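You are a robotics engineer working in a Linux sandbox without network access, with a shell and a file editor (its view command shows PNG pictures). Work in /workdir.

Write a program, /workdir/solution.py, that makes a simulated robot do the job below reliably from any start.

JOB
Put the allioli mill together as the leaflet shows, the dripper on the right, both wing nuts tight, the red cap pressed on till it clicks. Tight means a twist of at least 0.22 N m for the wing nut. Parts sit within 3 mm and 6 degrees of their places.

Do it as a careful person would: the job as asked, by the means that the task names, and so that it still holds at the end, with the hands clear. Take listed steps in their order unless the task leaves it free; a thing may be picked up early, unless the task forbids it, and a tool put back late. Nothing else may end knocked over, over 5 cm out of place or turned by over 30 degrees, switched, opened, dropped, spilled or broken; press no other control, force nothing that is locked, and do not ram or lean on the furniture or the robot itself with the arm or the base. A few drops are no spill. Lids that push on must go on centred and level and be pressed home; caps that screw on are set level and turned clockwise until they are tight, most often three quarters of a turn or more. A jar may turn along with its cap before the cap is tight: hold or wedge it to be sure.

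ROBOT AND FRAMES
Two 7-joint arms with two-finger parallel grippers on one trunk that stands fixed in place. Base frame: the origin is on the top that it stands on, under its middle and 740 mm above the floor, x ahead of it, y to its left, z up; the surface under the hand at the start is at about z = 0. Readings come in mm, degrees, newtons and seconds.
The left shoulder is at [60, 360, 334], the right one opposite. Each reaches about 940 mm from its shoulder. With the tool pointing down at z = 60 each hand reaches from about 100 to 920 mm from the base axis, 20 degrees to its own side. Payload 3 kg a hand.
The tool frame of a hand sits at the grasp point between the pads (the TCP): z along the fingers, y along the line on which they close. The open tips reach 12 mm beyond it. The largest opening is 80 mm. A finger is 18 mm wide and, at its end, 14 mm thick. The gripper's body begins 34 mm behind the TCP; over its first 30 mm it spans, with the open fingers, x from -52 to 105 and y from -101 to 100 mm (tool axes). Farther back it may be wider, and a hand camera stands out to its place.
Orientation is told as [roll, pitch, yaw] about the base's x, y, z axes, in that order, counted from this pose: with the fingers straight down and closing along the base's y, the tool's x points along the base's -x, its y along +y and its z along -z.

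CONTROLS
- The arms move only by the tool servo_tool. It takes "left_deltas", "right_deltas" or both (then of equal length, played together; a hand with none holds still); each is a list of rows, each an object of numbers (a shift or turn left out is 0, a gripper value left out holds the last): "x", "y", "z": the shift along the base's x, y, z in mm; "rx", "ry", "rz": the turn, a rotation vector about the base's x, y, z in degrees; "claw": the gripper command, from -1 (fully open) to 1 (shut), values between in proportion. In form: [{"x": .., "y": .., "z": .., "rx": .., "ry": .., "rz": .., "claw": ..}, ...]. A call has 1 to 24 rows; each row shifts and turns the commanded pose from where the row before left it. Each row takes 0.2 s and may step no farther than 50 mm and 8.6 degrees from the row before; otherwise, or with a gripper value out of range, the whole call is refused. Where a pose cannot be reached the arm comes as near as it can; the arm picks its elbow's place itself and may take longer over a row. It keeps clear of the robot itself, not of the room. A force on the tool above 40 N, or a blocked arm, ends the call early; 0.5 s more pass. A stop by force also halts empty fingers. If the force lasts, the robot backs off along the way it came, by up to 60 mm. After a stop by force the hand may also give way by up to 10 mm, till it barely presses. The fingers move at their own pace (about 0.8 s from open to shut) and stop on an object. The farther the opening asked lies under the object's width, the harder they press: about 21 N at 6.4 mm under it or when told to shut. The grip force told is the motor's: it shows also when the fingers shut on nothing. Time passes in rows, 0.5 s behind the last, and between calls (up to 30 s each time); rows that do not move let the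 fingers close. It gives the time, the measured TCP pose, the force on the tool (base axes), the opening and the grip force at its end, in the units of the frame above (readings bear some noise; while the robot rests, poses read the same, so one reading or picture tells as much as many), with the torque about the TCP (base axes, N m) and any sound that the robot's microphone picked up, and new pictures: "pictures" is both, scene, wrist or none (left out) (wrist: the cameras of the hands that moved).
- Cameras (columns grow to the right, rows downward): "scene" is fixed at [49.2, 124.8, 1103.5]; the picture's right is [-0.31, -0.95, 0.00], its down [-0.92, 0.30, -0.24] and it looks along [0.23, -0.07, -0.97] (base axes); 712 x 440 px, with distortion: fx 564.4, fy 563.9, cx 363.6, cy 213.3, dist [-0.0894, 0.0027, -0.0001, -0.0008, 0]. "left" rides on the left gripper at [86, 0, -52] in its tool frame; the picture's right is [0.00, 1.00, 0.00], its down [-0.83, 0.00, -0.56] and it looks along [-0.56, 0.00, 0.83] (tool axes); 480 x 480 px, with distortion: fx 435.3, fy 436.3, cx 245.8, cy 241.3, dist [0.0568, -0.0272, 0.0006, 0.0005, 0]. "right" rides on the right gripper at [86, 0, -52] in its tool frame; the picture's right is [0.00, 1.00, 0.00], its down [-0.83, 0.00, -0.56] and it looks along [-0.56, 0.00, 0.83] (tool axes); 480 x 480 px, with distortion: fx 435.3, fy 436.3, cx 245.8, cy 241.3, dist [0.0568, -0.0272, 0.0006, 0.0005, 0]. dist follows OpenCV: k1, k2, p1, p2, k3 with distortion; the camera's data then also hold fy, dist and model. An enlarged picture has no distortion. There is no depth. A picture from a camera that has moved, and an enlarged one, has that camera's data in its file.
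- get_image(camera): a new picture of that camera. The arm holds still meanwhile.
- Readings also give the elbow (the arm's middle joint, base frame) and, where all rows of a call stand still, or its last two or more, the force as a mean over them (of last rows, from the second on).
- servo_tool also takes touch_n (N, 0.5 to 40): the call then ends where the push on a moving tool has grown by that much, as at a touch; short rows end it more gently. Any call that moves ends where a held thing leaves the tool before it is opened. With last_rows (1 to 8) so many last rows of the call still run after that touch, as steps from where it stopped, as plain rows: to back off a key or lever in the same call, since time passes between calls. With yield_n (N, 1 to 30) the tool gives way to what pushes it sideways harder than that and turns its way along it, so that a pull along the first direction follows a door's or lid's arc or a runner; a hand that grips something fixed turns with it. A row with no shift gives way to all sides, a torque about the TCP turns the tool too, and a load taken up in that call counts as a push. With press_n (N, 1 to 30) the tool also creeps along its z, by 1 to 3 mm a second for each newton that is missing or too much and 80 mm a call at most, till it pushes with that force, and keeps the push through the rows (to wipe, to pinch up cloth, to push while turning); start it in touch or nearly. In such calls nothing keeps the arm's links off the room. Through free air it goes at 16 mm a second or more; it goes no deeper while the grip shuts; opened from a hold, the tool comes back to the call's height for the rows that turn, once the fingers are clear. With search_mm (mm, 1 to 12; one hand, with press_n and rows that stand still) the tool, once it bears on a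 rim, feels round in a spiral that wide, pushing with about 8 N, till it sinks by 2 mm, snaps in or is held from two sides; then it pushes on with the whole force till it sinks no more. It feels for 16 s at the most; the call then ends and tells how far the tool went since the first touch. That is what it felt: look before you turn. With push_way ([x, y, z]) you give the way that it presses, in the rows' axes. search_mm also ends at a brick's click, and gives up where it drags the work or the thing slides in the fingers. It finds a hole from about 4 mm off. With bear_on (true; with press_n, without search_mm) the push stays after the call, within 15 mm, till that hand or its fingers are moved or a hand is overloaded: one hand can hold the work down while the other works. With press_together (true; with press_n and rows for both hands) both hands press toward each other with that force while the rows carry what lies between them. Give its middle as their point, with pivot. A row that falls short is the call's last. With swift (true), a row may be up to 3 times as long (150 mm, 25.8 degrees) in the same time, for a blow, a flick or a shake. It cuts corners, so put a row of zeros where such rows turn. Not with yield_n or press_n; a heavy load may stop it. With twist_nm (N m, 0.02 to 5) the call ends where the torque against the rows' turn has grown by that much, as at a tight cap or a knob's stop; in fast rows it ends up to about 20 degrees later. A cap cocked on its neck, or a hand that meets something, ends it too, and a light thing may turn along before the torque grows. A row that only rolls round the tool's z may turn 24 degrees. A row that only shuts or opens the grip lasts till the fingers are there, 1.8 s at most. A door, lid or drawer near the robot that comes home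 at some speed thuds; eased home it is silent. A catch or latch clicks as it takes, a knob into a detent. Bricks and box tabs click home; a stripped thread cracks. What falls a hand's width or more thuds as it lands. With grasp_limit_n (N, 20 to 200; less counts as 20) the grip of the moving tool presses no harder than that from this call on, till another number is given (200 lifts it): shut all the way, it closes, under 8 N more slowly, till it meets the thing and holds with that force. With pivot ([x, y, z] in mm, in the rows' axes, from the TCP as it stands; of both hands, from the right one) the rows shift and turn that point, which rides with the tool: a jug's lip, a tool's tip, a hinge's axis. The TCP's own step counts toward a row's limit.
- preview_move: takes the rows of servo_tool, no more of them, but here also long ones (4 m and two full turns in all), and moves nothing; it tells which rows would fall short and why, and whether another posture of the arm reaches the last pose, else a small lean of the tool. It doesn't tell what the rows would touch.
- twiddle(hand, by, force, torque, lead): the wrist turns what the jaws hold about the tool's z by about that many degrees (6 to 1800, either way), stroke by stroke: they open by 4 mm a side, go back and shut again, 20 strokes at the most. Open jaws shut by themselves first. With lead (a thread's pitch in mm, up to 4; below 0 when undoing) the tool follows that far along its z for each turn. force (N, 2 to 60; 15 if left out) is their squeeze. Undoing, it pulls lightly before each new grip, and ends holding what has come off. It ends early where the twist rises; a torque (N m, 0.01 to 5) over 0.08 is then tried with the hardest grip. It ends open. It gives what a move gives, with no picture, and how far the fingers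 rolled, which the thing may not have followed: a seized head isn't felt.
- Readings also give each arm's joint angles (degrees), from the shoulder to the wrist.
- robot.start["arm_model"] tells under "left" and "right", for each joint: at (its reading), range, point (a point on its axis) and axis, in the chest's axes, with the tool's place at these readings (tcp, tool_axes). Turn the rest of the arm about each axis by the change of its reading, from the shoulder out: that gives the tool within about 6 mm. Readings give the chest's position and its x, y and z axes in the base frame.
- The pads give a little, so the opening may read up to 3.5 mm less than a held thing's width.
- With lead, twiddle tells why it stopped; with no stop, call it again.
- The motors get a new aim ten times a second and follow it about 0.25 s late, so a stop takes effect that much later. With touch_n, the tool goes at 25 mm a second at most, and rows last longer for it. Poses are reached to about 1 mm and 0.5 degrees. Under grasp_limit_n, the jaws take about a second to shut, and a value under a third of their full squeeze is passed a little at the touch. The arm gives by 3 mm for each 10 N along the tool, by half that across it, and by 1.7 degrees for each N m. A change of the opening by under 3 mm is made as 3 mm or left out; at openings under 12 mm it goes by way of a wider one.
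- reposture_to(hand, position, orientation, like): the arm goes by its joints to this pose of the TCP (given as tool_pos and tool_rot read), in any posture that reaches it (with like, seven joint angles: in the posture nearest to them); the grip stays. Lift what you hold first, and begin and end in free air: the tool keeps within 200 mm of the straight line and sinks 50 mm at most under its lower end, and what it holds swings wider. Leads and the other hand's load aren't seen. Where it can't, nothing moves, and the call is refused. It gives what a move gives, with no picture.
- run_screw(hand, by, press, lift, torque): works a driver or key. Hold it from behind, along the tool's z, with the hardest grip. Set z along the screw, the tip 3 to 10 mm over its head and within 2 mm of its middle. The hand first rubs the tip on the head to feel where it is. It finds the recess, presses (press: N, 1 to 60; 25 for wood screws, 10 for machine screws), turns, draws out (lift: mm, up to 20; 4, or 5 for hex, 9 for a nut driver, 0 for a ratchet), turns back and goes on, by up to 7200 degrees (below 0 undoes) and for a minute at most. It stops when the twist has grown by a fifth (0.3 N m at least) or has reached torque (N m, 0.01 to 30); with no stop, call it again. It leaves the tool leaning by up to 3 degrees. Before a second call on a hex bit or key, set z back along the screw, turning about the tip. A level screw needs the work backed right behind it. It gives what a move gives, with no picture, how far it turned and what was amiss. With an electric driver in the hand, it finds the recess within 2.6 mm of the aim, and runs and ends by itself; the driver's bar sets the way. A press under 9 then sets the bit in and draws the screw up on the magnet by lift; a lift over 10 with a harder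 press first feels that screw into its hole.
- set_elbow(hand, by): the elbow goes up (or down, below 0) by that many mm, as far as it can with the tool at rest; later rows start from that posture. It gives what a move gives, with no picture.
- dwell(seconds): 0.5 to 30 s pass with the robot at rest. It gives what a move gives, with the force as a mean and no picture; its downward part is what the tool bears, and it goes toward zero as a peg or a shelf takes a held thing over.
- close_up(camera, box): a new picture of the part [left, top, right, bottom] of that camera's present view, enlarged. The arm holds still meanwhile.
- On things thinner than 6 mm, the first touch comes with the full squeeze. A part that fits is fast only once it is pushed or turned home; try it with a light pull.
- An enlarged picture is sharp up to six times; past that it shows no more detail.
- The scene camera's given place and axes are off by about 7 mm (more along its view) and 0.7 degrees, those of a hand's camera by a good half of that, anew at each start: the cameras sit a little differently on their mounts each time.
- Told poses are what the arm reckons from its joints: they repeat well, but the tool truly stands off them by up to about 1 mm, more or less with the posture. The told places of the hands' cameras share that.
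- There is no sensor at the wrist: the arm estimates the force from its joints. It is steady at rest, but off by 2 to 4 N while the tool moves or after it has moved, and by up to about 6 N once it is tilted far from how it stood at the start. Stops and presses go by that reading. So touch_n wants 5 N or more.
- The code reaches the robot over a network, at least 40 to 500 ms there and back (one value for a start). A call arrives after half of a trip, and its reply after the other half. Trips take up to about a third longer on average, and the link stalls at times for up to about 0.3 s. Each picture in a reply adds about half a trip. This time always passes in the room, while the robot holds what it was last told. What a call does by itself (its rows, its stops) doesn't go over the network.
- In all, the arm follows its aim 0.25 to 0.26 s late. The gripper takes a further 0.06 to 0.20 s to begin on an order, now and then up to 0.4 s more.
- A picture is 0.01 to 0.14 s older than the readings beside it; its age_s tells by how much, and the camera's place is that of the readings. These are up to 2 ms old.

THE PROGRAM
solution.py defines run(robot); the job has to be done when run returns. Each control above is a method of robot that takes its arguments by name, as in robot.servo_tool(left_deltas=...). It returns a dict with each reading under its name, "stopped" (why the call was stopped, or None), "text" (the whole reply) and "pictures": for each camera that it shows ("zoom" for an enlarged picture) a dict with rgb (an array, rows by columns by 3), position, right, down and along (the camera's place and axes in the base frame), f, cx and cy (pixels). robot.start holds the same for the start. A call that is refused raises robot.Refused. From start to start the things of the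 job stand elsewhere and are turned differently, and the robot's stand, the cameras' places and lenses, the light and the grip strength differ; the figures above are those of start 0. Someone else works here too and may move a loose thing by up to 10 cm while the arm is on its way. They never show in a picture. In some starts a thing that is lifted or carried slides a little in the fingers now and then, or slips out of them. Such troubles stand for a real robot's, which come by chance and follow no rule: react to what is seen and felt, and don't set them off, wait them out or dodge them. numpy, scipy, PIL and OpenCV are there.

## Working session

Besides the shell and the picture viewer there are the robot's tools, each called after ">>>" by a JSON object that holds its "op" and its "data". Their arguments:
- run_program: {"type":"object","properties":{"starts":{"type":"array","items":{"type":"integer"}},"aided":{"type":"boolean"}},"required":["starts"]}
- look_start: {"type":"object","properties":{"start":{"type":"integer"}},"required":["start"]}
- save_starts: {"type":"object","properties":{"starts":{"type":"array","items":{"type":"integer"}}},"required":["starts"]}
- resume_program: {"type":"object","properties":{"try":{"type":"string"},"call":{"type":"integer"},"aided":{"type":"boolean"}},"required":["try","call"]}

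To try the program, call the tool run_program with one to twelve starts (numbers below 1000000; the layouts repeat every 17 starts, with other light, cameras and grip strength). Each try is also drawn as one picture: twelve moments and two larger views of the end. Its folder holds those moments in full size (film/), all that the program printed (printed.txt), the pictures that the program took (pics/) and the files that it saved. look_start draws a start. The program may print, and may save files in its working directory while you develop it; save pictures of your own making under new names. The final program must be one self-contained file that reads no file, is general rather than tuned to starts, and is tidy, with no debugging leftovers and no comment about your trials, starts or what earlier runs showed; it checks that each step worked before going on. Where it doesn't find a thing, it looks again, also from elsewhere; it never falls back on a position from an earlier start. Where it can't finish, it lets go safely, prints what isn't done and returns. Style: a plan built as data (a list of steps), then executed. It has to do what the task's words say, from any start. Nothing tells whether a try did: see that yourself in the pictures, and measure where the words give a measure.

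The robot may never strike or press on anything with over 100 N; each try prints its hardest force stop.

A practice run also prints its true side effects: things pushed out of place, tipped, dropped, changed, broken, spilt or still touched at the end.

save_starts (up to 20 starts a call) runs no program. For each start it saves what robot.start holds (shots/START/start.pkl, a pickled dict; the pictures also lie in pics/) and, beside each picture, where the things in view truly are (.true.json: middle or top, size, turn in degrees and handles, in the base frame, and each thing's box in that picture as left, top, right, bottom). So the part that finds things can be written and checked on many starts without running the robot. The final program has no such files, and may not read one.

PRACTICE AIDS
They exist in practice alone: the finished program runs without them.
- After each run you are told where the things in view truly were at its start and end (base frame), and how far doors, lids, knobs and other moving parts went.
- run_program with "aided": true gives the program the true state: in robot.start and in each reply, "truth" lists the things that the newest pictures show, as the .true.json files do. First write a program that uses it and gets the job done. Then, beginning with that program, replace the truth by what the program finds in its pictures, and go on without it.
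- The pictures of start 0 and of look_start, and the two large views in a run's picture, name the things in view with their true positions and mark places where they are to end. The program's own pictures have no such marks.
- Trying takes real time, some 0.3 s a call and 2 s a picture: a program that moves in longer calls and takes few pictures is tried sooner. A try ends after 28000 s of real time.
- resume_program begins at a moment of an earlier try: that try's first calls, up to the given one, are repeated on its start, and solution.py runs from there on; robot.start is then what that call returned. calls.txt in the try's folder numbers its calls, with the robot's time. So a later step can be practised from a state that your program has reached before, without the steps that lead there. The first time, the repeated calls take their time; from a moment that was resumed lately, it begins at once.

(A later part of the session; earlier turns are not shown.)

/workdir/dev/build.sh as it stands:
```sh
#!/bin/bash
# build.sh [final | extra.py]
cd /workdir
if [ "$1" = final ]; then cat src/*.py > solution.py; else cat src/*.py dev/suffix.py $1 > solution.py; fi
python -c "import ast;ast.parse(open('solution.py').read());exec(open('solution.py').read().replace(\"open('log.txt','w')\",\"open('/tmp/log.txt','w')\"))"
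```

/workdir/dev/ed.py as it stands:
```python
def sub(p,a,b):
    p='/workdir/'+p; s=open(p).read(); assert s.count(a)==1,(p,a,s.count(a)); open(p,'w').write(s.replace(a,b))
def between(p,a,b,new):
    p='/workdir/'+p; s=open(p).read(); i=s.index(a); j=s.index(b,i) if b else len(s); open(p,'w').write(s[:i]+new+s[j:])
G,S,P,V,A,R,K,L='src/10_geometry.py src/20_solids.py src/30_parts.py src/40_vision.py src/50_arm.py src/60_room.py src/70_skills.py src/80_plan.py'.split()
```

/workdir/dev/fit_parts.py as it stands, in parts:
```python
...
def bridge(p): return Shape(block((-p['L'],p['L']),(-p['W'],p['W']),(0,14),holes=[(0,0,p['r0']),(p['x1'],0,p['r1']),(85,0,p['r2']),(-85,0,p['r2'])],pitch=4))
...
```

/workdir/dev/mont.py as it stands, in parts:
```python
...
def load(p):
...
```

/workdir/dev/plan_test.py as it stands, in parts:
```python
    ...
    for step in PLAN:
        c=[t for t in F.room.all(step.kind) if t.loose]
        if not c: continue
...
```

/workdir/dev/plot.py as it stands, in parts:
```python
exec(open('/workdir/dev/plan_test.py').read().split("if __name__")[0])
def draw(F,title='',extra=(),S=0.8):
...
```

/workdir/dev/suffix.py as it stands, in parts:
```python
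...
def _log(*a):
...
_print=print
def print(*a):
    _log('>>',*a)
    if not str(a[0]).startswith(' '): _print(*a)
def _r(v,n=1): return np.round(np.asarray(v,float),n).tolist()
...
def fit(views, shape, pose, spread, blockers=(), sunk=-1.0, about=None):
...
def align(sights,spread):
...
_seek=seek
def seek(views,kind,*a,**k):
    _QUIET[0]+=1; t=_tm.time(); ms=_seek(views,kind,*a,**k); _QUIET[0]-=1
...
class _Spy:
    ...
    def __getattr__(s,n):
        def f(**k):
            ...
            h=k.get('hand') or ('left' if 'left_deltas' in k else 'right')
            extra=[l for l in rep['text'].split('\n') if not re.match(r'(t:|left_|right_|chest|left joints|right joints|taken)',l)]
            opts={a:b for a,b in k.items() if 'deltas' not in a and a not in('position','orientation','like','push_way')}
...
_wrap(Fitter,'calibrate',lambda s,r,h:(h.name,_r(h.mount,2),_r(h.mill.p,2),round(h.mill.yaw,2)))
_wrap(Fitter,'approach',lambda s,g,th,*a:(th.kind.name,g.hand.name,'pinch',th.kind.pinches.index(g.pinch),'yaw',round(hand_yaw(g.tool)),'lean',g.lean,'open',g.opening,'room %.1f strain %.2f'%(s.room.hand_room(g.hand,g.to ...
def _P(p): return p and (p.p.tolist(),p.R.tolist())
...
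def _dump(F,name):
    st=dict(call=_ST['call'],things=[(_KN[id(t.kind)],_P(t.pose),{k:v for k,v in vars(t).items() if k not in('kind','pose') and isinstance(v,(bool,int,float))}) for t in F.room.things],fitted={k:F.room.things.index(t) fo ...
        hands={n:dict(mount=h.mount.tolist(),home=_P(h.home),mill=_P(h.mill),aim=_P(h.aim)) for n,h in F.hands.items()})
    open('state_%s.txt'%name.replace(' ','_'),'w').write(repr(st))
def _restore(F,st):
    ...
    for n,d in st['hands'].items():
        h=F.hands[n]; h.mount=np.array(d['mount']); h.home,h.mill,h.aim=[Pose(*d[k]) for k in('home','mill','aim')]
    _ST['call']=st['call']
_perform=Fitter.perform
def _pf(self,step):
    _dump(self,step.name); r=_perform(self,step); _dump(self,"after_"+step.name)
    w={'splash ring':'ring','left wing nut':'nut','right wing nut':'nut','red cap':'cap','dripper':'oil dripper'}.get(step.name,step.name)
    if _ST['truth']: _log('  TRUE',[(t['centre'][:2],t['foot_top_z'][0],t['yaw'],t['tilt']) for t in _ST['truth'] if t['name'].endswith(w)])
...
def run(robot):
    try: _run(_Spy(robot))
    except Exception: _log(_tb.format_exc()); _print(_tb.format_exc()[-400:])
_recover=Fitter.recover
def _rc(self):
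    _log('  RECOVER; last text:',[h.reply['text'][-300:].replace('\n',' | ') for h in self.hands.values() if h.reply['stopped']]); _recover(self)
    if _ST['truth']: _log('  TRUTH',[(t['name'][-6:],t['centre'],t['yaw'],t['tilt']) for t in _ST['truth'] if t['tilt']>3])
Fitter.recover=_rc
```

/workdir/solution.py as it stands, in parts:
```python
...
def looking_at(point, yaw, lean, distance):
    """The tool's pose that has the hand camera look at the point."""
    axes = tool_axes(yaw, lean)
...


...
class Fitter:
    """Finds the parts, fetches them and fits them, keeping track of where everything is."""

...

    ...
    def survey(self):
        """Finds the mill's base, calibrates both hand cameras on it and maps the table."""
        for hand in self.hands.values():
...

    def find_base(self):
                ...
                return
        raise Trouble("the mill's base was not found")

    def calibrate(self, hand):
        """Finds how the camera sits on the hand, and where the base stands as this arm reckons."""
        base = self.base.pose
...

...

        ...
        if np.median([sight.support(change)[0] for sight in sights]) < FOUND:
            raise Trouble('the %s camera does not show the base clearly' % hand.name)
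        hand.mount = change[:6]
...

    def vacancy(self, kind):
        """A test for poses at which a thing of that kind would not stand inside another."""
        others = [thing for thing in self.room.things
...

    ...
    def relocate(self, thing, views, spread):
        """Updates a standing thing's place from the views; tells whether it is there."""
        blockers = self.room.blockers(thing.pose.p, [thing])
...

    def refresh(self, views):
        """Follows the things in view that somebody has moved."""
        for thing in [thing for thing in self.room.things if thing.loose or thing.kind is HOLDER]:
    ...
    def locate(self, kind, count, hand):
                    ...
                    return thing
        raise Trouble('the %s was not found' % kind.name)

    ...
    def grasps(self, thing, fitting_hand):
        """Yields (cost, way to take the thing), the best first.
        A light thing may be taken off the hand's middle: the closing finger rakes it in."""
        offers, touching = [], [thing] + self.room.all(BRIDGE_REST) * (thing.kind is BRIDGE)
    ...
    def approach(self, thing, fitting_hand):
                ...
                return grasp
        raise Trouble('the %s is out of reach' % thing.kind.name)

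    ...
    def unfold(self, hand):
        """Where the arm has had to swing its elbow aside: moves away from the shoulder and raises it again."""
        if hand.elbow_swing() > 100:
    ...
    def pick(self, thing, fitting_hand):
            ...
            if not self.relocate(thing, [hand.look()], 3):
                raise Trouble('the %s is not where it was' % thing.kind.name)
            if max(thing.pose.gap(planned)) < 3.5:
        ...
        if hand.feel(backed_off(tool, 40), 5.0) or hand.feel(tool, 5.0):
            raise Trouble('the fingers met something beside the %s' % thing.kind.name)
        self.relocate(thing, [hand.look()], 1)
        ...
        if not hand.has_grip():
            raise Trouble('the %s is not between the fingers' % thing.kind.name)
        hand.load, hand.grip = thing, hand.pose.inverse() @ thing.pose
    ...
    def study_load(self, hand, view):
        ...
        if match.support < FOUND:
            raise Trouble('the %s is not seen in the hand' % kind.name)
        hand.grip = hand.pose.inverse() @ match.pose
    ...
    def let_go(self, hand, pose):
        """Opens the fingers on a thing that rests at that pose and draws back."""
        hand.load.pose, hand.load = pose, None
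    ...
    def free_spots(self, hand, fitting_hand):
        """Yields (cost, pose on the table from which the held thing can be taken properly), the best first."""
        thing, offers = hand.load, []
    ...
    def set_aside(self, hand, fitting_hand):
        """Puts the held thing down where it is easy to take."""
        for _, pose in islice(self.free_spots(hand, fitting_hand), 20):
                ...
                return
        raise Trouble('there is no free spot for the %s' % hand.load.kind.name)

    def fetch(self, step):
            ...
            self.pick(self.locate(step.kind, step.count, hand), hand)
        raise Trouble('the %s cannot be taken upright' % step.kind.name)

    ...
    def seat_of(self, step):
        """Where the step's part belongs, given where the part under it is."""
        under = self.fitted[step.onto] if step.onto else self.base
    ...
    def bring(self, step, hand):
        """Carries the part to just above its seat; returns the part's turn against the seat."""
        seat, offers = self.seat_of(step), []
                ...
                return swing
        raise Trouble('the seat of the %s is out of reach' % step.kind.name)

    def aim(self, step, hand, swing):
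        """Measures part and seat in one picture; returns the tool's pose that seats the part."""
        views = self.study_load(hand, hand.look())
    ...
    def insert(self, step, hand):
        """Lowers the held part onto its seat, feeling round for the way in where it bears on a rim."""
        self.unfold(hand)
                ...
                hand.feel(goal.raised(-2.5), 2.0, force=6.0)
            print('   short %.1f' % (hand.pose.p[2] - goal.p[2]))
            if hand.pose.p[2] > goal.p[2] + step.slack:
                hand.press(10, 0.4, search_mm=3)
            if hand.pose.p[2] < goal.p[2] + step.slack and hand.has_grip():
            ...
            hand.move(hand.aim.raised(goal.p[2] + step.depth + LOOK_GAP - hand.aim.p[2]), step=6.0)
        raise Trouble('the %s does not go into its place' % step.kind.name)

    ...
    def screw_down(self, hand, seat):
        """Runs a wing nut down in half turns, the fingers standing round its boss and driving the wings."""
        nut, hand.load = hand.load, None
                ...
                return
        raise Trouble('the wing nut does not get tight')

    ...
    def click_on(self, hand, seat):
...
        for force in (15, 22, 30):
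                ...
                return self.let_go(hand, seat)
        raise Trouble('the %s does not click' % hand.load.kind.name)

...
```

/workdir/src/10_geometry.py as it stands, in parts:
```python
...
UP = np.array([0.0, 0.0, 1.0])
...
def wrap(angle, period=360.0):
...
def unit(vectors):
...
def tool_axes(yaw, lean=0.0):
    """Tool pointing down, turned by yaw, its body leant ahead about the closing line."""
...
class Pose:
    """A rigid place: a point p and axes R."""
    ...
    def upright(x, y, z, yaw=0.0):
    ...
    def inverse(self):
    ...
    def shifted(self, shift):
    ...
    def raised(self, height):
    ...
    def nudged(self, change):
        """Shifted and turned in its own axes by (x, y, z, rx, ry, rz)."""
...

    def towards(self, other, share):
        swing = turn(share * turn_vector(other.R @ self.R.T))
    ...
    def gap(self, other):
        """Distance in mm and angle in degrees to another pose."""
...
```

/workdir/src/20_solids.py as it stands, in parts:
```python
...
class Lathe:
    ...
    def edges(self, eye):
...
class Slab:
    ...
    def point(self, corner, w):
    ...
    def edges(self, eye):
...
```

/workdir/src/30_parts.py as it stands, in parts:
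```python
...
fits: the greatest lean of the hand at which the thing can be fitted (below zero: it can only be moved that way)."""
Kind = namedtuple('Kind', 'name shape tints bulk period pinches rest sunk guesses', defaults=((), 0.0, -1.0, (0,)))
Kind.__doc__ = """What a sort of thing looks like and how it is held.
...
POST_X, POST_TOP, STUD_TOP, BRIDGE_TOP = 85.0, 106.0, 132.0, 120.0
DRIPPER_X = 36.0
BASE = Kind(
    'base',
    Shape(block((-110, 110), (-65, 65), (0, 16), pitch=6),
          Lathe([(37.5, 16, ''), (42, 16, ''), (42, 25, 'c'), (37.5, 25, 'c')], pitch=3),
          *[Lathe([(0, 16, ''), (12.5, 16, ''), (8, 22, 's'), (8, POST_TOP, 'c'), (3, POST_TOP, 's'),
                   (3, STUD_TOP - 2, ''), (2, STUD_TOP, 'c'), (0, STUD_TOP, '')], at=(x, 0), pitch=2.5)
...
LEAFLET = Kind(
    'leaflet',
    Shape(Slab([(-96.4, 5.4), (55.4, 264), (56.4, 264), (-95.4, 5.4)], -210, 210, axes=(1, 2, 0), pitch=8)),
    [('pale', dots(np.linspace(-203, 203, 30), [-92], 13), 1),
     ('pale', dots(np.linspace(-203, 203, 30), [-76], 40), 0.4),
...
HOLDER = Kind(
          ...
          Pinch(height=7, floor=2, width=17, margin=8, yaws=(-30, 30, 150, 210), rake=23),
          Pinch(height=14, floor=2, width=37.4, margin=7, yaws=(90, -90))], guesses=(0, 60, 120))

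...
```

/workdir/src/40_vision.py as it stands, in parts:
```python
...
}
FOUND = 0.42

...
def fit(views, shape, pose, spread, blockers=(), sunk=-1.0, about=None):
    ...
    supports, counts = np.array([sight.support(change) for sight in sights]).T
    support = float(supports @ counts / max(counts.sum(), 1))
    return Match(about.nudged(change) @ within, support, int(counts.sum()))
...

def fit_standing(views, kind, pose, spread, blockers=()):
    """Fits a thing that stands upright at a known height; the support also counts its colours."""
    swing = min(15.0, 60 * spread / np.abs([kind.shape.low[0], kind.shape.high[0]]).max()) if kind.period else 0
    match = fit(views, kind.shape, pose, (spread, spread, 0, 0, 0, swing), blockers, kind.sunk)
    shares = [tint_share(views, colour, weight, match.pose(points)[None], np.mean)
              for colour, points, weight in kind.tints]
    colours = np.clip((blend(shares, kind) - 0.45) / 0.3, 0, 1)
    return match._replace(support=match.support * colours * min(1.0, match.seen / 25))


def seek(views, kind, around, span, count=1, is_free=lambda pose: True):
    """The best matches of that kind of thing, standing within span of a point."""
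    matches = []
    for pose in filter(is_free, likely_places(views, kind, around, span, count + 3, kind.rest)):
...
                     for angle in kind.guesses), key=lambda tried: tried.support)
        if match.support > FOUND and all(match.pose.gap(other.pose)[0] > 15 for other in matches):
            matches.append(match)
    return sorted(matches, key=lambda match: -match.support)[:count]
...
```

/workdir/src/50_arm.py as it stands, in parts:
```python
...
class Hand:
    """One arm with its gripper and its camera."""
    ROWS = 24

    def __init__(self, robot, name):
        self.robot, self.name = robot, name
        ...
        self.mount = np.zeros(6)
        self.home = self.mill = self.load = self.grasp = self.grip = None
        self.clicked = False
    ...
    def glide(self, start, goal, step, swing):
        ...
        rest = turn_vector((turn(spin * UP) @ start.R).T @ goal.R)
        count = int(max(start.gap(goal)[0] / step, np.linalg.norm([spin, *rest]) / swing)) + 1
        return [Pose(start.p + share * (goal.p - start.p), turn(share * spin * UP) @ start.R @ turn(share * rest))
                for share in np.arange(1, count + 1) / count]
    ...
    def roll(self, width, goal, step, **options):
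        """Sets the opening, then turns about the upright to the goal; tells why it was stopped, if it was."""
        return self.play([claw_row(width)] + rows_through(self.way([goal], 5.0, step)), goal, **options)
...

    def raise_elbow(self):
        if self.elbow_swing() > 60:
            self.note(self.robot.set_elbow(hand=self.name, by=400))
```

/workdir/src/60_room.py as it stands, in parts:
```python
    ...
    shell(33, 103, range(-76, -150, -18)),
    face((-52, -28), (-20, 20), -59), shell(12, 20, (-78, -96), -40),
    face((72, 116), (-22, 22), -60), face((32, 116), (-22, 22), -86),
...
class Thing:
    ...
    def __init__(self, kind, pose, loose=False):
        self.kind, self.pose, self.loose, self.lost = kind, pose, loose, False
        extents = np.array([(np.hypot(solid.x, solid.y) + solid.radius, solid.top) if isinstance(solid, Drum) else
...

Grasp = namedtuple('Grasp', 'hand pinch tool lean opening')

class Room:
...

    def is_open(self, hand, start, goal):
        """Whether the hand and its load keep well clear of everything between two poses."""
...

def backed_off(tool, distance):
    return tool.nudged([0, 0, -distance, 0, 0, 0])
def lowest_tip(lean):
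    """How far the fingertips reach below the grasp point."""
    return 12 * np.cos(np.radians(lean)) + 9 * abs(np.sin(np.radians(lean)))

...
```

```bash
cd /workdir && python - <<'E'
exec(open('dev/ed.py').read())
sub(V,"FOUND = 0.42","FOUND = 0.55")
between(V,"def fit_standing","def seek",'''def fit_standing(views, kind, pose, spread, blockers=()):
    """Fits a thing that stands at a known height."""
    swing = min(15.0, 60 * spread / np.abs([kind.shape.low[0], kind.shape.high[0]]).max()) if kind.period else 0
    return fit(views, kind.shape, pose, (spread, spread, 0, 0, 0, swing), blockers, kind.sunk)


def with_colours(match, views, kind):
    """The match, its support lowered where the colours don't suit."""
    shares = [tint_share(views, colour, weight, match.pose(points)[None], np.mean)
              for colour, points, weight in kind.tints]
    return match._replace(support=match.support * np.clip((blend(shares, kind) - 0.45) / 0.3, 0, 1))


def best_of(matches):
    return max(matches, key=lambda match: match.support)


''')
sub(V,"""        match = max((fit_standing(views, kind, pose.nudged([0, 0, 0, 0, 0, angle]), 4)
                     for angle in kind.guesses), key=lambda tried: tried.support)
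""","""        match = best_of(with_colours(fit_standing(views, kind, pose.spun(angle), 4), views, kind)
                        for angle in kind.guesses)
""")
sub(V,"support = float(supports @ counts / max(counts.sum(), 1))","support = float(supports @ counts / max(counts.sum(), 40))")
sub(G,"    def towards(self","""    def spun(self, angle):
        \"\"\"Turned about its own z.\"\"\"
        return self.nudged([0, 0, 0, 0, 0, angle])

    def towards(self""")
# arm
sub(A,"self.home = self.mill = self.load = self.grasp = self.grip = None","self.home = self.berth = self.mill = self.load = self.grasp = self.grip = None")
sub(A,"    ROWS = 24\n","    ROWS = 24\n    EASY_POSTURE = [0, -20, 0, 125, 0, 105, 0]\n")
between(A,"    def raise_elbow",None,'''    def raise_elbow(self):
        self.note(self.robot.set_elbow(hand=self.name, by=400))

    def straighten(self):
        """High in free air: undoes the twist that the upper arm has gathered."""
        if abs(self.reply[self.name + '_joint angles'][2]) > 35:
            self.note(self.robot.reposture_to(hand=self.name, position=self.reply[self.name + '_tool_pos'],
                                              orientation=self.reply[self.name + '_tool_rot'], like=self.EASY_POSTURE))
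            self.aim = self.pose
''')
sub(A,'''        """Sets the opening, then turns about the upright to the goal; tells why it was stopped, if it was."""''','''        """Sets the opening, then turns to the goal; tells why it was stopped, if it was."""''')
# room
sub(R,"face((-52, -28), (-20, 20), -59), shell(12, 20, (-78, -96), -40)","face((-52, -28), (-20, 20), -51), shell(12, 20, (-70, -96), -40)")
sub(R,"+ 9 * abs(np.sin","+ 11 * abs(np.sin")
sub(R,"'hand pinch tool lean opening'","'thing hand pinch tool lean opening'")
sub(R,"self.kind, self.pose, self.loose, self.lost = kind, pose, loose, False","self.kind, self.pose, self.loose = kind, pose, loose\n        self.lost, self.failed_tools = False, []")
between(R,"    def is_open","def backed_off",'''    def is_open(self, hand, start, goal, room=PASSING_ROOM):
        """Whether the hand and its load keep that much room to everything between two poses."""
        carried = finger_points(hand.opening)
        if hand.load:
            carried = np.vstack([carried, hand.grip(bulk_points(hand.load.kind))])
        return all(self.clearance(np.vstack([body_points(hand, pose), pose(carried)]), [hand.load]) > room
                   for pose in [start] + hand.glide(start, goal, 10 + room, 15.0))

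    def arches(self, hand, start, goal):
        """Yields waypoints that lead up, over whatever is in between and down to the goal, the lowest first."""
        for height in np.arange(min(start.p[2], goal.p[2]), SAFE_HEIGHT + 100, 20.0):
            tops = [pose.raised(max(0.0, height - pose.p[2])) for pose in (start, goal)]
            if self.is_open(hand, *tops):
                yield [start, *tops, goal]

    def route(self, hand, goal, then=()):
        """Waypoints to the goal that the arm can follow, or None. A leaning hand may have to back out first."""
        starts, back = [hand.aim], backed_off(hand.aim, HOVER)
        if hand.load and hand.grasp.lean and self.is_open(hand, hand.aim, back, 0.5):
            starts.append(back)
        for start in starts:
            for waypoints in islice(self.arches(hand, start, goal), 2):
                if hand.can_reach(*waypoints, *then):
                    return waypoints
        return None


''')
sub(A,"""        count = int(max(start.gap(goal)[0] / step, np.linalg.norm([spin, *rest]) / swing)) + 1
""","""        count = int(max(start.gap(goal)[0] / step, np.linalg.norm([spin, *rest]) / swing)) + 1
""")
E
cat > src/70_skills.py <<'E'


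# ------------------------------------------------------------------ skills

CAMERA_AT, CAMERA_ALONG = np.array([86.0, 0.0, -52.0]), np.array([-0.56, 0.0, 0.83])
DOWNWARD_LEAN = 34.0
OVERVIEW_HEIGHT = 410.0
LIFT, LOOK_GAP = 12.0, 14.0
LEANS = (0, -35, -20, 15, 30, 42, 55)
ATTEMPTS = 7
NUT_FREE, NUT_DRIVE = 52.0, 21.0  # openings: clear of the wings, and just clear of the boss
WING_LAG = 40.0                   # how far the wings trail the fingers that drive them
NUT_STOP, NUT_TIGHT = 0.45, 0.55  # N m as read; the arm's reading may be 0.2 N m too high
CRANK_PLAY = 5.0


def looking_at(point, yaw, lean, distance):
    """The tool's pose that has the hand camera look at the point."""
    axes = tool_axes(yaw, lean)
    return Pose(point - axes @ (CAMERA_AT + distance * CAMERA_ALONG), axes)


def opening_for(pinch):
    return min(80.0, pinch.width + 2 * pinch.margin)


def fits_directly(grasp, fitting_hand):
    return grasp.hand is fitting_hand and abs(grasp.lean) <= grasp.pinch.fits


class Fitter:
    """Finds the parts, fetches them and fits them, keeping track of where everything is."""

    def __init__(self, robot):
        self.mishaps = Trouble, robot.Refused
        self.hands = {name: Hand(robot, name) for name in ('left', 'right')}
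        self.room = Room(self.hands.values())
        self.base = None
        self.fitted = {}

    # ---- finding things

    def survey(self):
        """Finds the mill's base, calibrates both hand cameras on it and maps the table."""
        for hand in self.hands.values():
            hand.home = Pose([380, 320 * hand.side, OVERVIEW_HEIGHT], tool_axes(0, DOWNWARD_LEAN))
            hand.berth = hand.home.shifted((-40, 190 * hand.side, 40))
            hand.move(hand.pose.raised(max(0.0, OVERVIEW_HEIGHT - hand.pose.p[2])), hand.home)
        self.find_base()
        views = []
        for hand in self.hands.values():
            self.calibrate(hand)
            hand.move(Pose(self.base.pose.p + (40, 0, OVERVIEW_HEIGHT), tool_axes(0, 20)))
            views.append(hand.look())
            hand.home = Pose(self.base.pose.p + (80, 300 * hand.side, OVERVIEW_HEIGHT), hand.home.R)
            self.retire(hand, hand.home)
            views.append(hand.look())
        for match in seek(views, LEAFLET, self.base.pose.p + (300, 0, 0), 260):
            self.room.add(LEAFLET, match.pose)
        for kind in (HOLDER, MORTAR, RING, BRIDGE, BEATER, DRIPPER, LID, CRANK, NUT, CAP):
            self.discover(kind, views[1::2])
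            self.discover(kind, views[::2])

    def find_base(self):
        hand = self.hands['left']
        for x, y in ((360, 30), (360, 200), (360, -120), (480, 30)):
            hand.move(Pose([x, y, OVERVIEW_HEIGHT], hand.home.R))
            for match in seek([hand.look()], BASE, (x - 60, y), 240):
                self.base = self.room.add(BASE, Pose.upright(*match.pose.p, wrap(match.pose.yaw + 90, 180) - 90))
                return
        raise Trouble("the mill's base was not found")

    def calibrate(self, hand):
        """Finds how the camera sits on the hand, and where the base stands as this arm reckons."""
        base = self.base.pose
        views = []
        for yaw, lean, distance in ((20, 15, 290), (-45, 30, 260), (-90, 0, 280), (-135, -10, 320), (-180, 10, 280)):
            hand.move(looking_at(base([0, 0, 60]), yaw * hand.side, lean, distance))
            views.append(hand.look())

        def standing(change):
            return base.nudged([*change[6:9], 0, 0, change[9]])

        sights = [Sight(view, BASE.shape, lambda change, told=view.told:
                        told.nudged(change[:6]).inverse() @ standing(change), sunk=BASE.sunk) for view in views]
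        change = align(sights, (4, 4, 5, 0.5, 0.5, 0.5, 6, 6, 0.5, 1))
        if np.median([sight.support(change)[0] for sight in sights]) < FOUND:
            raise Trouble('the %s camera does not show the base clearly' % hand.name)
        hand.mount = change[:6]
        hand.mill = self.base.pose = standing(change)

    def vacancy(self, kind):
        """A test for poses at which a thing of that kind would not stand inside another."""
        others = [thing for thing in self.room.things
                  if not thing.lost and not (kind.rest and thing.kind in (HOLDER, BRIDGE_REST))]
        return lambda pose: all(thing.distance(pose(kind.tints[0][1].mean(0) * (1, 1, 0))[None]) > 3
                                for thing in others)

    def discover(self, kind, views):
        """Looks for things of that kind that are not on the map yet."""
        missing = kind.count - len(self.room.all(kind))
        for match in seek(views, kind, self.base.pose.p, 560, missing, self.vacancy(kind)) if missing else ():
            pose = match.pose
            if kind is BEATER:
                # The paddle hangs hidden in the holder, in line with it; the square on top tells the rest.
                along = (self.room.all(HOLDER) or [self.base])[0].pose.yaw
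                pose = Pose.upright(*pose.p, along + wrap(pose.yaw - along, 90))
            self.room.add(kind, pose, loose=bool(kind.pinches))
            if kind is BRIDGE and not self.room.all(BRIDGE_REST):
                self.room.add(BRIDGE_REST, pose.raised(-BRIDGE.rest))

    def relocate(self, thing, views, spread):
        """Updates a standing thing's place from the views; tells whether it is there."""
        match = fit_standing(views, thing.kind, thing.pose, spread, self.room.blockers(thing.pose.p, [thing]))
        if match.support > FOUND:
            thing.pose = match.pose
        return match.support > FOUND

    def refresh(self, views):
        """Follows the things in view that somebody has moved."""
        for thing in [thing for thing in self.room.things if thing.loose or thing.kind is HOLDER]:
            spots = thing.pose(thing.kind.tints[0][1])
            blockers = self.room.blockers(thing.pose.p, [thing])
            if any(view.covered(spots, blockers).mean() < 0.3 for view in views):
                thing.lost = not self.relocate(thing, views, 3)
        for thing in [thing for thing in self.room.things if thing.lost]:
            for match in seek(views, thing.kind, thing.pose.p, 250, is_free=self.vacancy(thing.kind)):
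                thing.pose, thing.lost = match.pose, False

    def locate(self, kind, hand):
        """The loose things of that kind. Looks from home and, if need be, from other places over the table."""
        for x, y in ((0, 0), (-50, -120), (60, 100), (60, -250), (-30, 60), (-60, -300), (60, -400), (0, -520)):
            self.retire(hand, hand.home.shifted((x, y * hand.side, 0)))
            views = [hand.look()]
            self.refresh(views)
            self.discover(kind, views)
            things = [thing for thing in self.room.all(kind) if thing.loose and not thing.lost]
            if things:
                return things
        raise Trouble('the %s was not found' % kind.name)

    # ---- keeping the arms out of each other's way

    def retire(self, hand, goal):
        """Sends the empty hand to a pose high above the table."""
        if hand.aim.gap(goal)[0] > 5:
            rise = hand.aim.raised(max(0.0, SAFE_HEIGHT - hand.aim.p[2]))
            hand.move(*(self.room.route(hand, goal) or (rise, goal)))
            hand.straighten()

    def work_with(self, hand):
        """Has the other hand wait aside, and takes the base's place as this one reckons it."""
        for other in self.hands.values():
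            if other is not hand:
                self.retire(other, other.berth)
        self.base.pose = hand.mill

    def unfold(self, hand):
        """Where the arm has had to swing its elbow aside: moves away from the shoulder and raises it again."""
        if hand.elbow_swing() > 100:
            out = hand.shoulder + 380 * unit((hand.aim.p - hand.shoulder) * (1, 1, 0))
            route = self.room.route(hand, Pose([out[0], out[1], SAFE_HEIGHT], hand.aim.R))
            if route:
                hand.move(*route, step=30.0)
                hand.raise_elbow()

    # ---- fetching

    def grasps(self, thing, fitting_hand):
        """Yields (cost, way to take the thing), the best first.
        A light thing may be taken off the hand's middle: the closing finger rakes it in."""
        offers, touching = [], [thing] + self.room.all(BRIDGE_REST) * (thing.kind is BRIDGE)
        for hand, (rank, pinch) in product(self.hands.values(), enumerate(thing.kind.pinches)):
            for yaw, lean, side in product(pinch_yaws(thing.pose, pinch, 15), LEANS, (1, -1) if pinch.rim else (1,)):
                tool = pinch_pose(thing.pose, pinch, yaw, lean, side)
                cost = (2 * strain(hand, tool) + abs(lean) / 40 + abs(hand.wrist_turn(tool)) / 900 + 0.15 * rank
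                        + 0.8 * (hand is not fitting_hand)
                        + sum(np.less(tool.gap(failed), (30, 20)).all() for failed in thing.failed_tools))
                for offset in (0, -pinch.rake, pinch.rake, -pinch.rake / 2, pinch.rake / 2) if pinch.rake else (0,):
                    grasp = Grasp(thing, hand, pinch, tool.nudged([0, offset, 0, 0, 0, 0]), lean,
                                  min(80.0, opening_for(pinch) + 2 * abs(offset)))
                    detour = 0 if fits_directly(grasp, fitting_hand) else np.inf if thing.kind.sunk > 0 else 2
                    offers.append((cost + detour + (1.5 + abs(offset) / 30) * bool(offset), grasp))
        return cheapest([offer for offer in offers if offer[0] < 10],
                        lambda grasp: crowding(self.room.hand_room(grasp.hand, grasp.tool, grasp.opening, touching)))

    def approach(self, things, fitting_hand):
        """Brings the best suited hand above the handiest of the things; returns its grasp."""
        offers = heapq.merge(*(self.grasps(thing, fitting_hand) for thing in things), key=lambda offer: offer[0])
        for _, grasp in islice(offers, 80):
            hand = grasp.hand
            self.work_with(hand)
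            inward = 3 * unit((hand.shoulder - grasp.tool.p) * (1, 1, 0))
            route = self.room.route(hand, backed_off(grasp.tool, HOVER),
                                    then=[grasp.tool.shifted(inward), grasp.tool.raised(LIFT)])
            if route:
                hand.grasp = grasp
                hand.open_to(grasp.opening)
                hand.move(*route)
                return grasp
        raise Trouble('the %s is out of reach' % things[0].kind.name)

    def pick(self, things, fitting_hand):
        """Takes one of the things and lifts it a little."""
        for _ in range(3):
            thing, hand, pinch, tool, *_ = self.approach(things, fitting_hand)
            planned = thing.pose
            thing.lost = not self.relocate(thing, [hand.look()], 3)
            if thing.lost:
                raise Trouble('the %s is not where it was' % thing.kind.name)
            if max(thing.pose.gap(planned)) < 3.5:
                break
        within = planned.inverse() @ tool
        tool = thing.pose @ within
        thing.failed_tools.append(tool)
        hand.feel(backed_off(tool, 40), 5.0)
        if hand.feel(tool, 5.0) and hand.pose.gap(tool)[0] > 2.5:
            raise Trouble('the fingers met something beside the %s' % thing.kind.name)
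        self.relocate(thing, [hand.look()], 1)
        hand.settle(thing.pose @ within)
        hand.open_to(0)
        if not hand.has_grip():
            raise Trouble('the %s is not between the fingers' % thing.kind.name)
        thing.failed_tools.pop()
        hand.load, hand.grip = thing, hand.pose.inverse() @ thing.pose
        if not pinch.rim:
            hand.grip.p[1] -= hand.grip([pinch.at, 0, pinch.height])[1]
        hand.move(hand.aim.raised(LIFT), step=6.0)

    def study_load(self, hand):
        """Measures how the held thing sits in the fingers, where it may have slid; returns the views used."""
        kind, pose, view = hand.load.kind, hand.pose @ hand.grip, hand.look()
        points = pose(kind.shape.edges(np.zeros(3))[0])
        views = [view, hand.look_closely(view, np.vstack([points, points - (LOOK_GAP + 8) * UP]))]
        about = Pose.upright(*hand.pose.p, hand_yaw(hand.pose))
        spread = (1, 1, 1, 2, 2, 3) if hand.grasp.pinch.rim else (2, 0.5, 1, 0.7, 2, 8 if kind is NUT else 1.5)
        match = fit(views, kind.shape, pose, spread, about=about)
        slid = fit(views[:1], kind.shape, pose, np.maximum(spread, (4, 0, 4, 0, 8, 0)), about=about)
        slid = fit(views, kind.shape, slid.pose, spread, about=about)
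        match = slid if slid.support > match.support + 0.04 else match
        if match.support < FOUND - 0.1:
            raise Trouble('the %s is not seen in the hand' % kind.name)
        hand.grip = hand.pose.inverse() @ match.pose
        return views

    def carry(self, hand, pose, above):
        """Brings the held thing to that height above a pose; tells whether the arm could do it."""
        tool = pose @ hand.grip.inverse()
        route = self.room.route(hand, tool.raised(above), then=[tool])
        if route:
            hand.move(*route, step=30.0)
        return bool(route)

    def put_down(self, hand, pose):
        """Stands the held thing at that pose; tells whether the arm could get there."""
        if not self.carry(hand, pose, max(0.0, hand.load.kind.sunk) + LOOK_GAP):
            return False
        self.study_load(hand)
        pose = Pose.upright(*pose.p, (hand.pose @ hand.grip).yaw)
        hand.feel(pose.raised(-0.5) @ hand.grip.inverse(), 2.0, force=6.0)
        self.let_go(hand, pose)
        return True

    def let_go(self, hand, pose):
        """Opens the fingers on a thing that rests at that pose and draws back."""
        hand.load.pose, hand.load = pose, None
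        hand.open_to(opening_for(hand.grasp.pinch))
        hand.move(backed_off(hand.aim, 15), step=7.5)
        hand.move(backed_off(hand.aim, HOVER - 15), step=25.0)

    def free_spots(self, hand, fitting_hand):
        """Yields (cost, pose on the table from which the held thing can be taken properly), the best first."""
        thing, offers = hand.load, []
        pinch = thing.kind.pinches[0]
        for x, y in product(range(-160, 181, 20), range(-400, 401, 25)):
            place = self.base.pose.p * (1, 1, 0) + (x, y, 0)
            cost = (3 * strain(fitting_hand, Pose(place + 15 * UP, tool_axes(0)))
                    + thing.pose.gap(Pose(place))[0] / 500)
            if cost < 2.5 and self.room.clearance(place[None], [thing], 50) >= 50:
                for swing in range(-180, 180, 30):
                    pose = Pose.upright(*place, thing.pose.yaw + swing)
                    offers.append((cost + 2 * strain(hand, pose @ hand.grip.inverse()) + abs(swing) / 400, pose))

        def surcharge(pose):
            room = self.room.hand_room(hand, pose @ hand.grip.inverse(), opening_for(hand.grasp.pinch), [thing])
            cost = crowding(min(room, self.room.clearance(pose(bulk_points(thing.kind)), [thing], 40) / 2))
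            tools = (pinch_pose(pose, pinch, yaw, 0) for yaw in pinch_yaws(pose, pinch, 45))
            return cost + min(2 * strain(fitting_hand, tool)
                              + crowding(self.room.hand_room(fitting_hand, tool, opening_for(pinch), [thing]))
                              for tool in tools) if cost < np.inf else cost

        return cheapest(offers, surcharge)

    def set_aside(self, hand, fitting_hand):
        """Puts the held thing down where it is easy to take."""
        if not any(self.put_down(hand, pose) for _, pose in islice(self.free_spots(hand, fitting_hand), 20)):
            raise Trouble('there is no free spot for the %s' % hand.load.kind.name)

    def fetch(self, kind, hand):
        """Ends with a loose thing of that kind in that hand, held the way that it is fitted."""
        for _ in range(4):
            for holder in self.hands.values():
                if holder.load and fits_directly(holder.grasp, hand):
                    return
                if holder.load:
                    self.set_aside(holder, hand)
            self.work_with(hand)
            self.pick(self.locate(kind, hand), hand)
        raise Trouble('the %s cannot be taken upright' % kind.name)

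    # ---- fitting

    def under(self, step):
        return self.fitted[step.onto] if step.onto else self.base

    def seat_of(self, step):
        """Where the step's part belongs, given where the part under it is."""
        return self.under(step).pose @ Pose(step.at)

    def bring(self, step, hand):
        """Carries the part to just above its seat; returns the part's turn against the seat."""
        seat, offers = self.seat_of(step), []
        for swing in np.arange(0, 360, 15 if step.spins else step.kind.period):
            tool = seat.spun(swing) @ hand.grip.inverse()
            askew = abs(wrap(hand_yaw(tool) - self.base.pose.yaw - step.facing))
            offers.append((2 * strain(hand, tool) + askew / 30, (swing, tool)))
        touching, opening = [hand.load, self.fitted.get(step.onto)], opening_for(hand.grasp.pinch)
        offers = cheapest(offers, lambda option: crowding(self.room.hand_room(hand, option[1], opening, touching)))
        for _, (swing, _) in islice(offers, 8):
            if self.carry(hand, seat.spun(swing), step.depth + LOOK_GAP):
                return swing
        raise Trouble('the seat of the %s is out of reach' % step.kind.name)

    def aim(self, step, hand, swing):
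        """Measures part and seat in one picture; returns the tool's pose that seats the part."""
        views, under = self.study_load(hand), self.under(step)
        blockers = self.room.blockers(under.pose.p, [under, hand.load])
        match = fit(views, under.kind.shape, under.pose, (1, 1, 0, 0, 0, 3 if under.kind is BEATER else 0),
                    blockers + [(hand.load.kind.shape, hand.pose @ hand.grip)])
        if match.support > FOUND:
            under.pose = match.pose
        return self.seat_of(step).spun(swing) @ hand.grip.inverse()

    def insert(self, step, hand):
        """Lowers the held part onto its seat, feeling round for the way in where it bears on a rim."""
        self.unfold(hand)
        swing = self.bring(step, hand)
        for _ in range(3):
            goal = self.aim(step, hand, swing)
            hand.clicked = False
            hand.move(goal.raised(step.depth + 3), step=6.0)
            hand.settle(goal.raised(step.depth + 3))
            if step.depth < 30 or not hand.feel(goal.raised(15), 4.0, force=6.0):
                hand.feel(goal.raised(-2.5), 2.0, force=6.0)
            print('   short %.1f' % (hand.pose.p[2] - goal.p[2]))
            for seconds, search in ((1.0, {}), (0.4, {'search_mm': 3})):
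                if hand.pose.p[2] > goal.p[2] + step.slack and hand.has_grip():
                    hand.press(10, seconds, **search)
            if not hand.has_grip():
                raise Trouble('the %s has slipped out' % step.kind.name)
            if hand.pose.p[2] < goal.p[2] + step.slack:
                if hand.pose.gap(goal)[1] > 1.5:
                    hand.move(Pose(hand.aim.p, goal.R))
                return
            hand.move(hand.aim.raised(goal.p[2] + step.depth + LOOK_GAP - hand.aim.p[2]), step=6.0)
        raise Trouble('the %s does not go into its place' % step.kind.name)

    def measure(self, hand, thing):
        """The pose of a thing on the mill, seen by the hand above it."""
        views, blockers = [hand.look()], self.room.blockers(thing.pose.p, [thing])
        spread = np.array([1.5, 1.5, 2, 2, 3, 6 if thing.kind.period else 0])
        match = fit(views, thing.kind.shape, thing.pose, spread, blockers)
        if match.support < FOUND + 0.2:
            match = best_of([match] + [fit(views, thing.kind.shape, thing.pose.spun(angle), 3 * spread, blockers)
                                       for angle in ((0, 60, 120) if thing.kind is NUT else (0,))])
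        if match.support < FOUND:
            raise Trouble('the %s is not seen in its place' % thing.kind.name)
        return match.pose

    def mount(self, step):
        """Fetches a part, fits it and checks how it sits."""
        hand = self.hands[step.hand]
        self.fetch(step.kind, hand)
        thing = hand.load
        self.insert(step, hand)
        if step.finish:
            step.finish(self, step, hand)
        seat = self.seat_of(step)
        self.let_go(hand, seat.spun((hand.pose @ hand.grip).yaw - seat.yaw) if thing.kind is NUT else seat)
        pose = self.measure(hand, thing)
        print('   CHECK', np.round(pose.p - seat.p, 1), round(pose.tilt, 1), round(wrap(pose.yaw - self.base.pose.yaw), 1))
        if pose.gap(seat)[0] > 3 or pose.tilt > step.tilt:
            thing.pose = pose
            raise Trouble('the %s does not sit properly' % step.name)
        thing.loose, self.fitted[step.name] = False, thing

    def press_home(self, step, hand):
        hand.press(15, 2)

    def click_on(self, step, hand):
        """Presses, ever harder, until the click is heard."""
        for force in (15, 22, 30):
            hand.press(force, 2)
            if hand.clicked:
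                return
        raise Trouble('the %s does not click' % step.name)

    def line_up(self, step, hand):
        """Turns the crank, and the beater with it, to lie along the bridge."""
        beater = self.under(step)
        error = wrap(self.base.pose.yaw - beater.pose.yaw)
        if abs(error) > 2.5:
            pivot = Pose((hand.aim @ hand.grip).p)
            within = pivot.inverse() @ hand.aim
            for angle in (error + np.sign(error) * CRANK_PLAY, error):
                hand.move(pivot.spun(angle) @ within)
            beater.pose = beater.pose.spun(error)

    def tighten(self, step):
        """Runs a wing nut down in half turns, the fingers standing round its boss and driving the wings."""
        hand, nut = self.hands[step.hand], self.fitted[step.nut]
        centre = nut.pose.p * (1, 1, 0) + (BRIDGE_TOP + 17) * UP
        middle = -hand.wrist_turn(Pose(centre, tool_axes(0)))

        def at(yaw):
            return Pose(centre, tool_axes(middle + yaw))

        first = wrap(self.measure(hand, nut).yaw - middle - 50, 180) + 50
        hand.roll(NUT_FREE, at(first).raised(30), 8.0)
        if hand.feel(at(first), 5.0):
            raise Trouble('the fingers met something beside the wing nut')
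        for start in [first] + [90 + WING_LAG / 2] * 19:
            hand.roll(NUT_FREE, at(start), 23.0)
            if self.drive_wings(hand, at(-90 - WING_LAG / 2)):
                break
        else:
            raise Trouble('the wing nut does not get tight')
        nut.pose = Pose.upright(*centre[:2], BRIDGE_TOP, hand_yaw(hand.pose) + WING_LAG)
        hand.roll(NUT_FREE, hand.aim.spun(-10), 10.0)
        hand.move(hand.aim.raised(HOVER), step=15.0)
        pose = self.measure(hand, nut)
        print('   CHECK', np.round(pose.p - nut.pose.p, 1), round(pose.tilt, 1))
        if pose.p[2] > nut.pose.p[2] + 2:
            raise Trouble('the wing nut is not down on the bridge')
        nut.pose = nut.pose.spun(pose.yaw - nut.pose.yaw)

    def drive_wings(self, hand, end):
        """One stroke. Where it meets resistance it goes on in small steps; tells whether the nut is tight."""
        if hand.roll(NUT_DRIVE, end, 12.0, twist_nm=NUT_STOP):
            for pose in hand.glide(hand.aim, end, 5.0, 4.0):
                hand.play(rows_through([hand.aim, pose]), pose)
                if hand.twist() > NUT_TIGHT:
                    return True
        return False

    # ---- mishaps

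    def perform(self, action, step):
        """Carries a step out, starting it over where something goes wrong."""
        for attempt in range(ATTEMPTS):
            try:
                if attempt:
                    self.recover()
                return action(self, step)
            except self.mishaps as mishap:
                print('%s: %s' % (step.name, mishap))
        raise Trouble('gave up at the step "%s"' % step.name)

    def recover(self):
        """Notes a part that has slipped out, and draws the hands back from what they may touch."""
        for hand in self.hands.values():
            if hand.load:
                hand.open_to(0)
                if hand.has_grip():
                    hand.feel(hand.aim.raised(LIFT), 4.0, force=15.0)
                    continue
                hand.load.pose = Pose([*(hand.pose @ hand.grip).p[:2], hand.load.kind.rest])
                hand.load.lost, hand.load = True, None
            if hand.grasp and hand.pose.p[2] < SAFE_HEIGHT and not self.room.is_open(hand, hand.aim, hand.aim):
                hand.open_to(max(hand.opening, hand.grasp.opening))
                hand.move(backed_off(hand.aim, HOVER), step=15.0)

    def stand_down(self):
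        """Puts back whatever is still held and takes both hands away from the mill."""
        for hand in self.hands.values():
            for move in (self.put_back, self.lay_down, lambda hand: self.retire(hand, hand.berth)):
                try:
                    move(hand)
                except self.mishaps as mishap:
                    print(mishap)

    def put_back(self, hand):
        if hand.load:
            self.put_down(hand, hand.load.pose)

    def lay_down(self, hand):
        """Lowers what is still held until it bears on something, and lets go."""
        if hand.load:
            hand.feel(hand.aim.raised(-hand.aim.p[2]), 4.0, force=6.0)
            self.let_go(hand, hand.pose @ hand.grip)
E
cat > src/80_plan.py <<'E'


# -------------------------------------------------------------------- plan

Mount = namedtuple('Mount', 'name kind hand onto at depth facing spins slack tilt finish',
                   defaults=(True, 2.5, 5.0, None))
Mount.__doc__ = """Fit a part. onto, at: the part that takes it (None: the base) and the place on that;
depth: how far it goes on; facing: the hand's best yaw against the base; spins: whether any turn of it will do;
slack: how far it may stand proud before the finish; tilt: how far it may lean afterwards."""
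Tighten = namedtuple('Tighten', 'name nut hand')
ACTIONS = {Mount: Fitter.mount, Tighten: Fitter.tighten}

PLAN = [
    Mount('mortar', MORTAR, 'left', None, (0, 0, 18), depth=7, facing=0),
    Mount('splash ring', RING, 'left', 'mortar', (0, 0, 55), depth=7, facing=0),
    Mount('bridge', BRIDGE, 'left', None, (0, 0, POST_TOP), depth=26, facing=0, spins=False),
    Mount('left wing nut', NUT, 'right', None, (-POST_X, 0, STUD_TOP - 6), depth=6, facing=90, slack=2, tilt=8),
    Tighten('left nut tight', 'left wing nut', 'right'),
    Mount('right wing nut', NUT, 'right', None, (POST_X, 0, STUD_TOP - 6), depth=6, facing=90, slack=2, tilt=8),
    Tighten('right nut tight', 'right wing nut', 'right'),
    Mount('beater', BEATER, 'right', 'bridge', (0, 0, -69), depth=83, facing=135, spins=False),
    Mount('dripper', DRIPPER, 'right', 'bridge', (DRIPPER_X, 0, -8), depth=22, facing=180, slack=3),
    Mount('dripper lid', LID, 'right', 'dripper', (0, 0, 55), depth=7, facing=180, slack=4, finish=Fitter.press_home),
    # The crank sags towards its knob until the cap holds it down.
    Mount('crank', CRANK, 'right', 'beater', (0, 0, 143), depth=21, facing=180, spins=False, tilt=10,
          finish=Fitter.line_up),
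    Mount('red cap', CAP, 'right', 'beater', (0, 0, 154), depth=10, facing=180, slack=5, finish=Fitter.click_on),
]


def run(robot):
    fitter, left_to_do = Fitter(robot), list(PLAN)
    try:
        fitter.survey()
        for step in PLAN:
            fitter.perform(ACTIONS[type(step)], step)
            left_to_do.remove(step)
    except fitter.mishaps as mishap:
        print(mishap)
    fitter.stand_down()
    print('Not done: ' + ', '.join(step.name for step in left_to_do) if left_to_do else 'The mill is put together.')
E
python - <<'E'
exec(open('/workdir/dev/ed.py').read())
sub(P,"'name shape tints bulk period pinches rest sunk guesses', defaults=((), 0.0, -1.0, (0,)))","'name shape tints bulk period pinches rest sunk guesses count',\n                  defaults=((), 0.0, -1.0, (0,), 1))")
sub(P,"yaws=(90, -90))], guesses=(0, 60, 120))","yaws=(90, -90))], guesses=(0, 60, 120), count=2)")
sub(L,"left_to_do.remove(step)","left_to_do.pop(0)")
D='dev/suffix.py'
sub(D,"lambda s,g,th,*a:(th.kind.name,g.hand.name,'pinch',th.kind.pinches.index(g.pinch)","lambda s,g,*a:(g.thing.kind.name,g.hand.name,'pinch',g.thing.kind.pinches.index(g.pinch)")
sub(D,"[th]+s.room.all(BRIDGE_REST)","[g.thing]+s.room.all(BRIDGE_REST)")
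sub(D,"home=_P(h.home),","home=_P(h.home),berth=_P(h.berth),")
sub(D,"h.home,h.mill,h.aim=[Pose(*d[k]) for k in('home','mill','aim')]","h.home,h.mill,h.aim,h.berth=[Pose(*d[k]) for k in('home','mill','aim','berth')]; h.grasp=Grasp(None,h,NUT.pinches[0],None,0,52)")
sub(D,"def _pf(self,step):\n    _dump(self,step.name); r=_perform(self,step); _dump(self,\"after_\"+step.name)","def _pf(self,action,step):\n    _log('>>',step.name); _dump(self,step.name); r=_perform(self,action,step)")
sub(D,"'right wing nut':'nut',","'right wing nut':'nut','left nut tight':'nut','right nut tight':'nut',")
sub(D,"    except Exception: _log(","    except Exception: _log(")
sub(D,"    if not str(a[0]).startswith(' '): _print(*a)","    if not str(a[0]).startswith(' '): _print(str(a[0])[:130])")
sub(D,"[h.reply['text'][-300:].replace('\\n',' | ') for h in self.hands.values() if h.reply['stopped']]","[h.reply['stopped'] for h in self.hands.values() if h.reply['stopped']]")
sub(D,"r'(t:|left_|","r'(t:|head pan|left_|")
sub('dev/plan_test.py',"        c=[t for t","        if type(step) is Tighten: continue\n        c=[t for t")
E
dev/build.sh && python dev/plan_test.py 6 13 4
```

```text
Traceback (most recent call last):
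  File "/workdir/dev/plan_test.py", line 19, in <module>
    F=layout(n); F0=layout(n); out=[]
  File "/workdir/dev/plan_test.py", line 9, in layout
    F=Fitter(FakeRobot(n)); F.base=F.room.add(BASE,Pose.upright(300,100 if n in(0,11) else 0,0,-90))
  File "/workdir/src/70_skills.py", line 35, in __init__
    self.mishaps = Trouble, robot.Refused
                            ^^^^^^^^^^^^^
AttributeError: 'FakeRobot' object has no attribute 'Refused'
```

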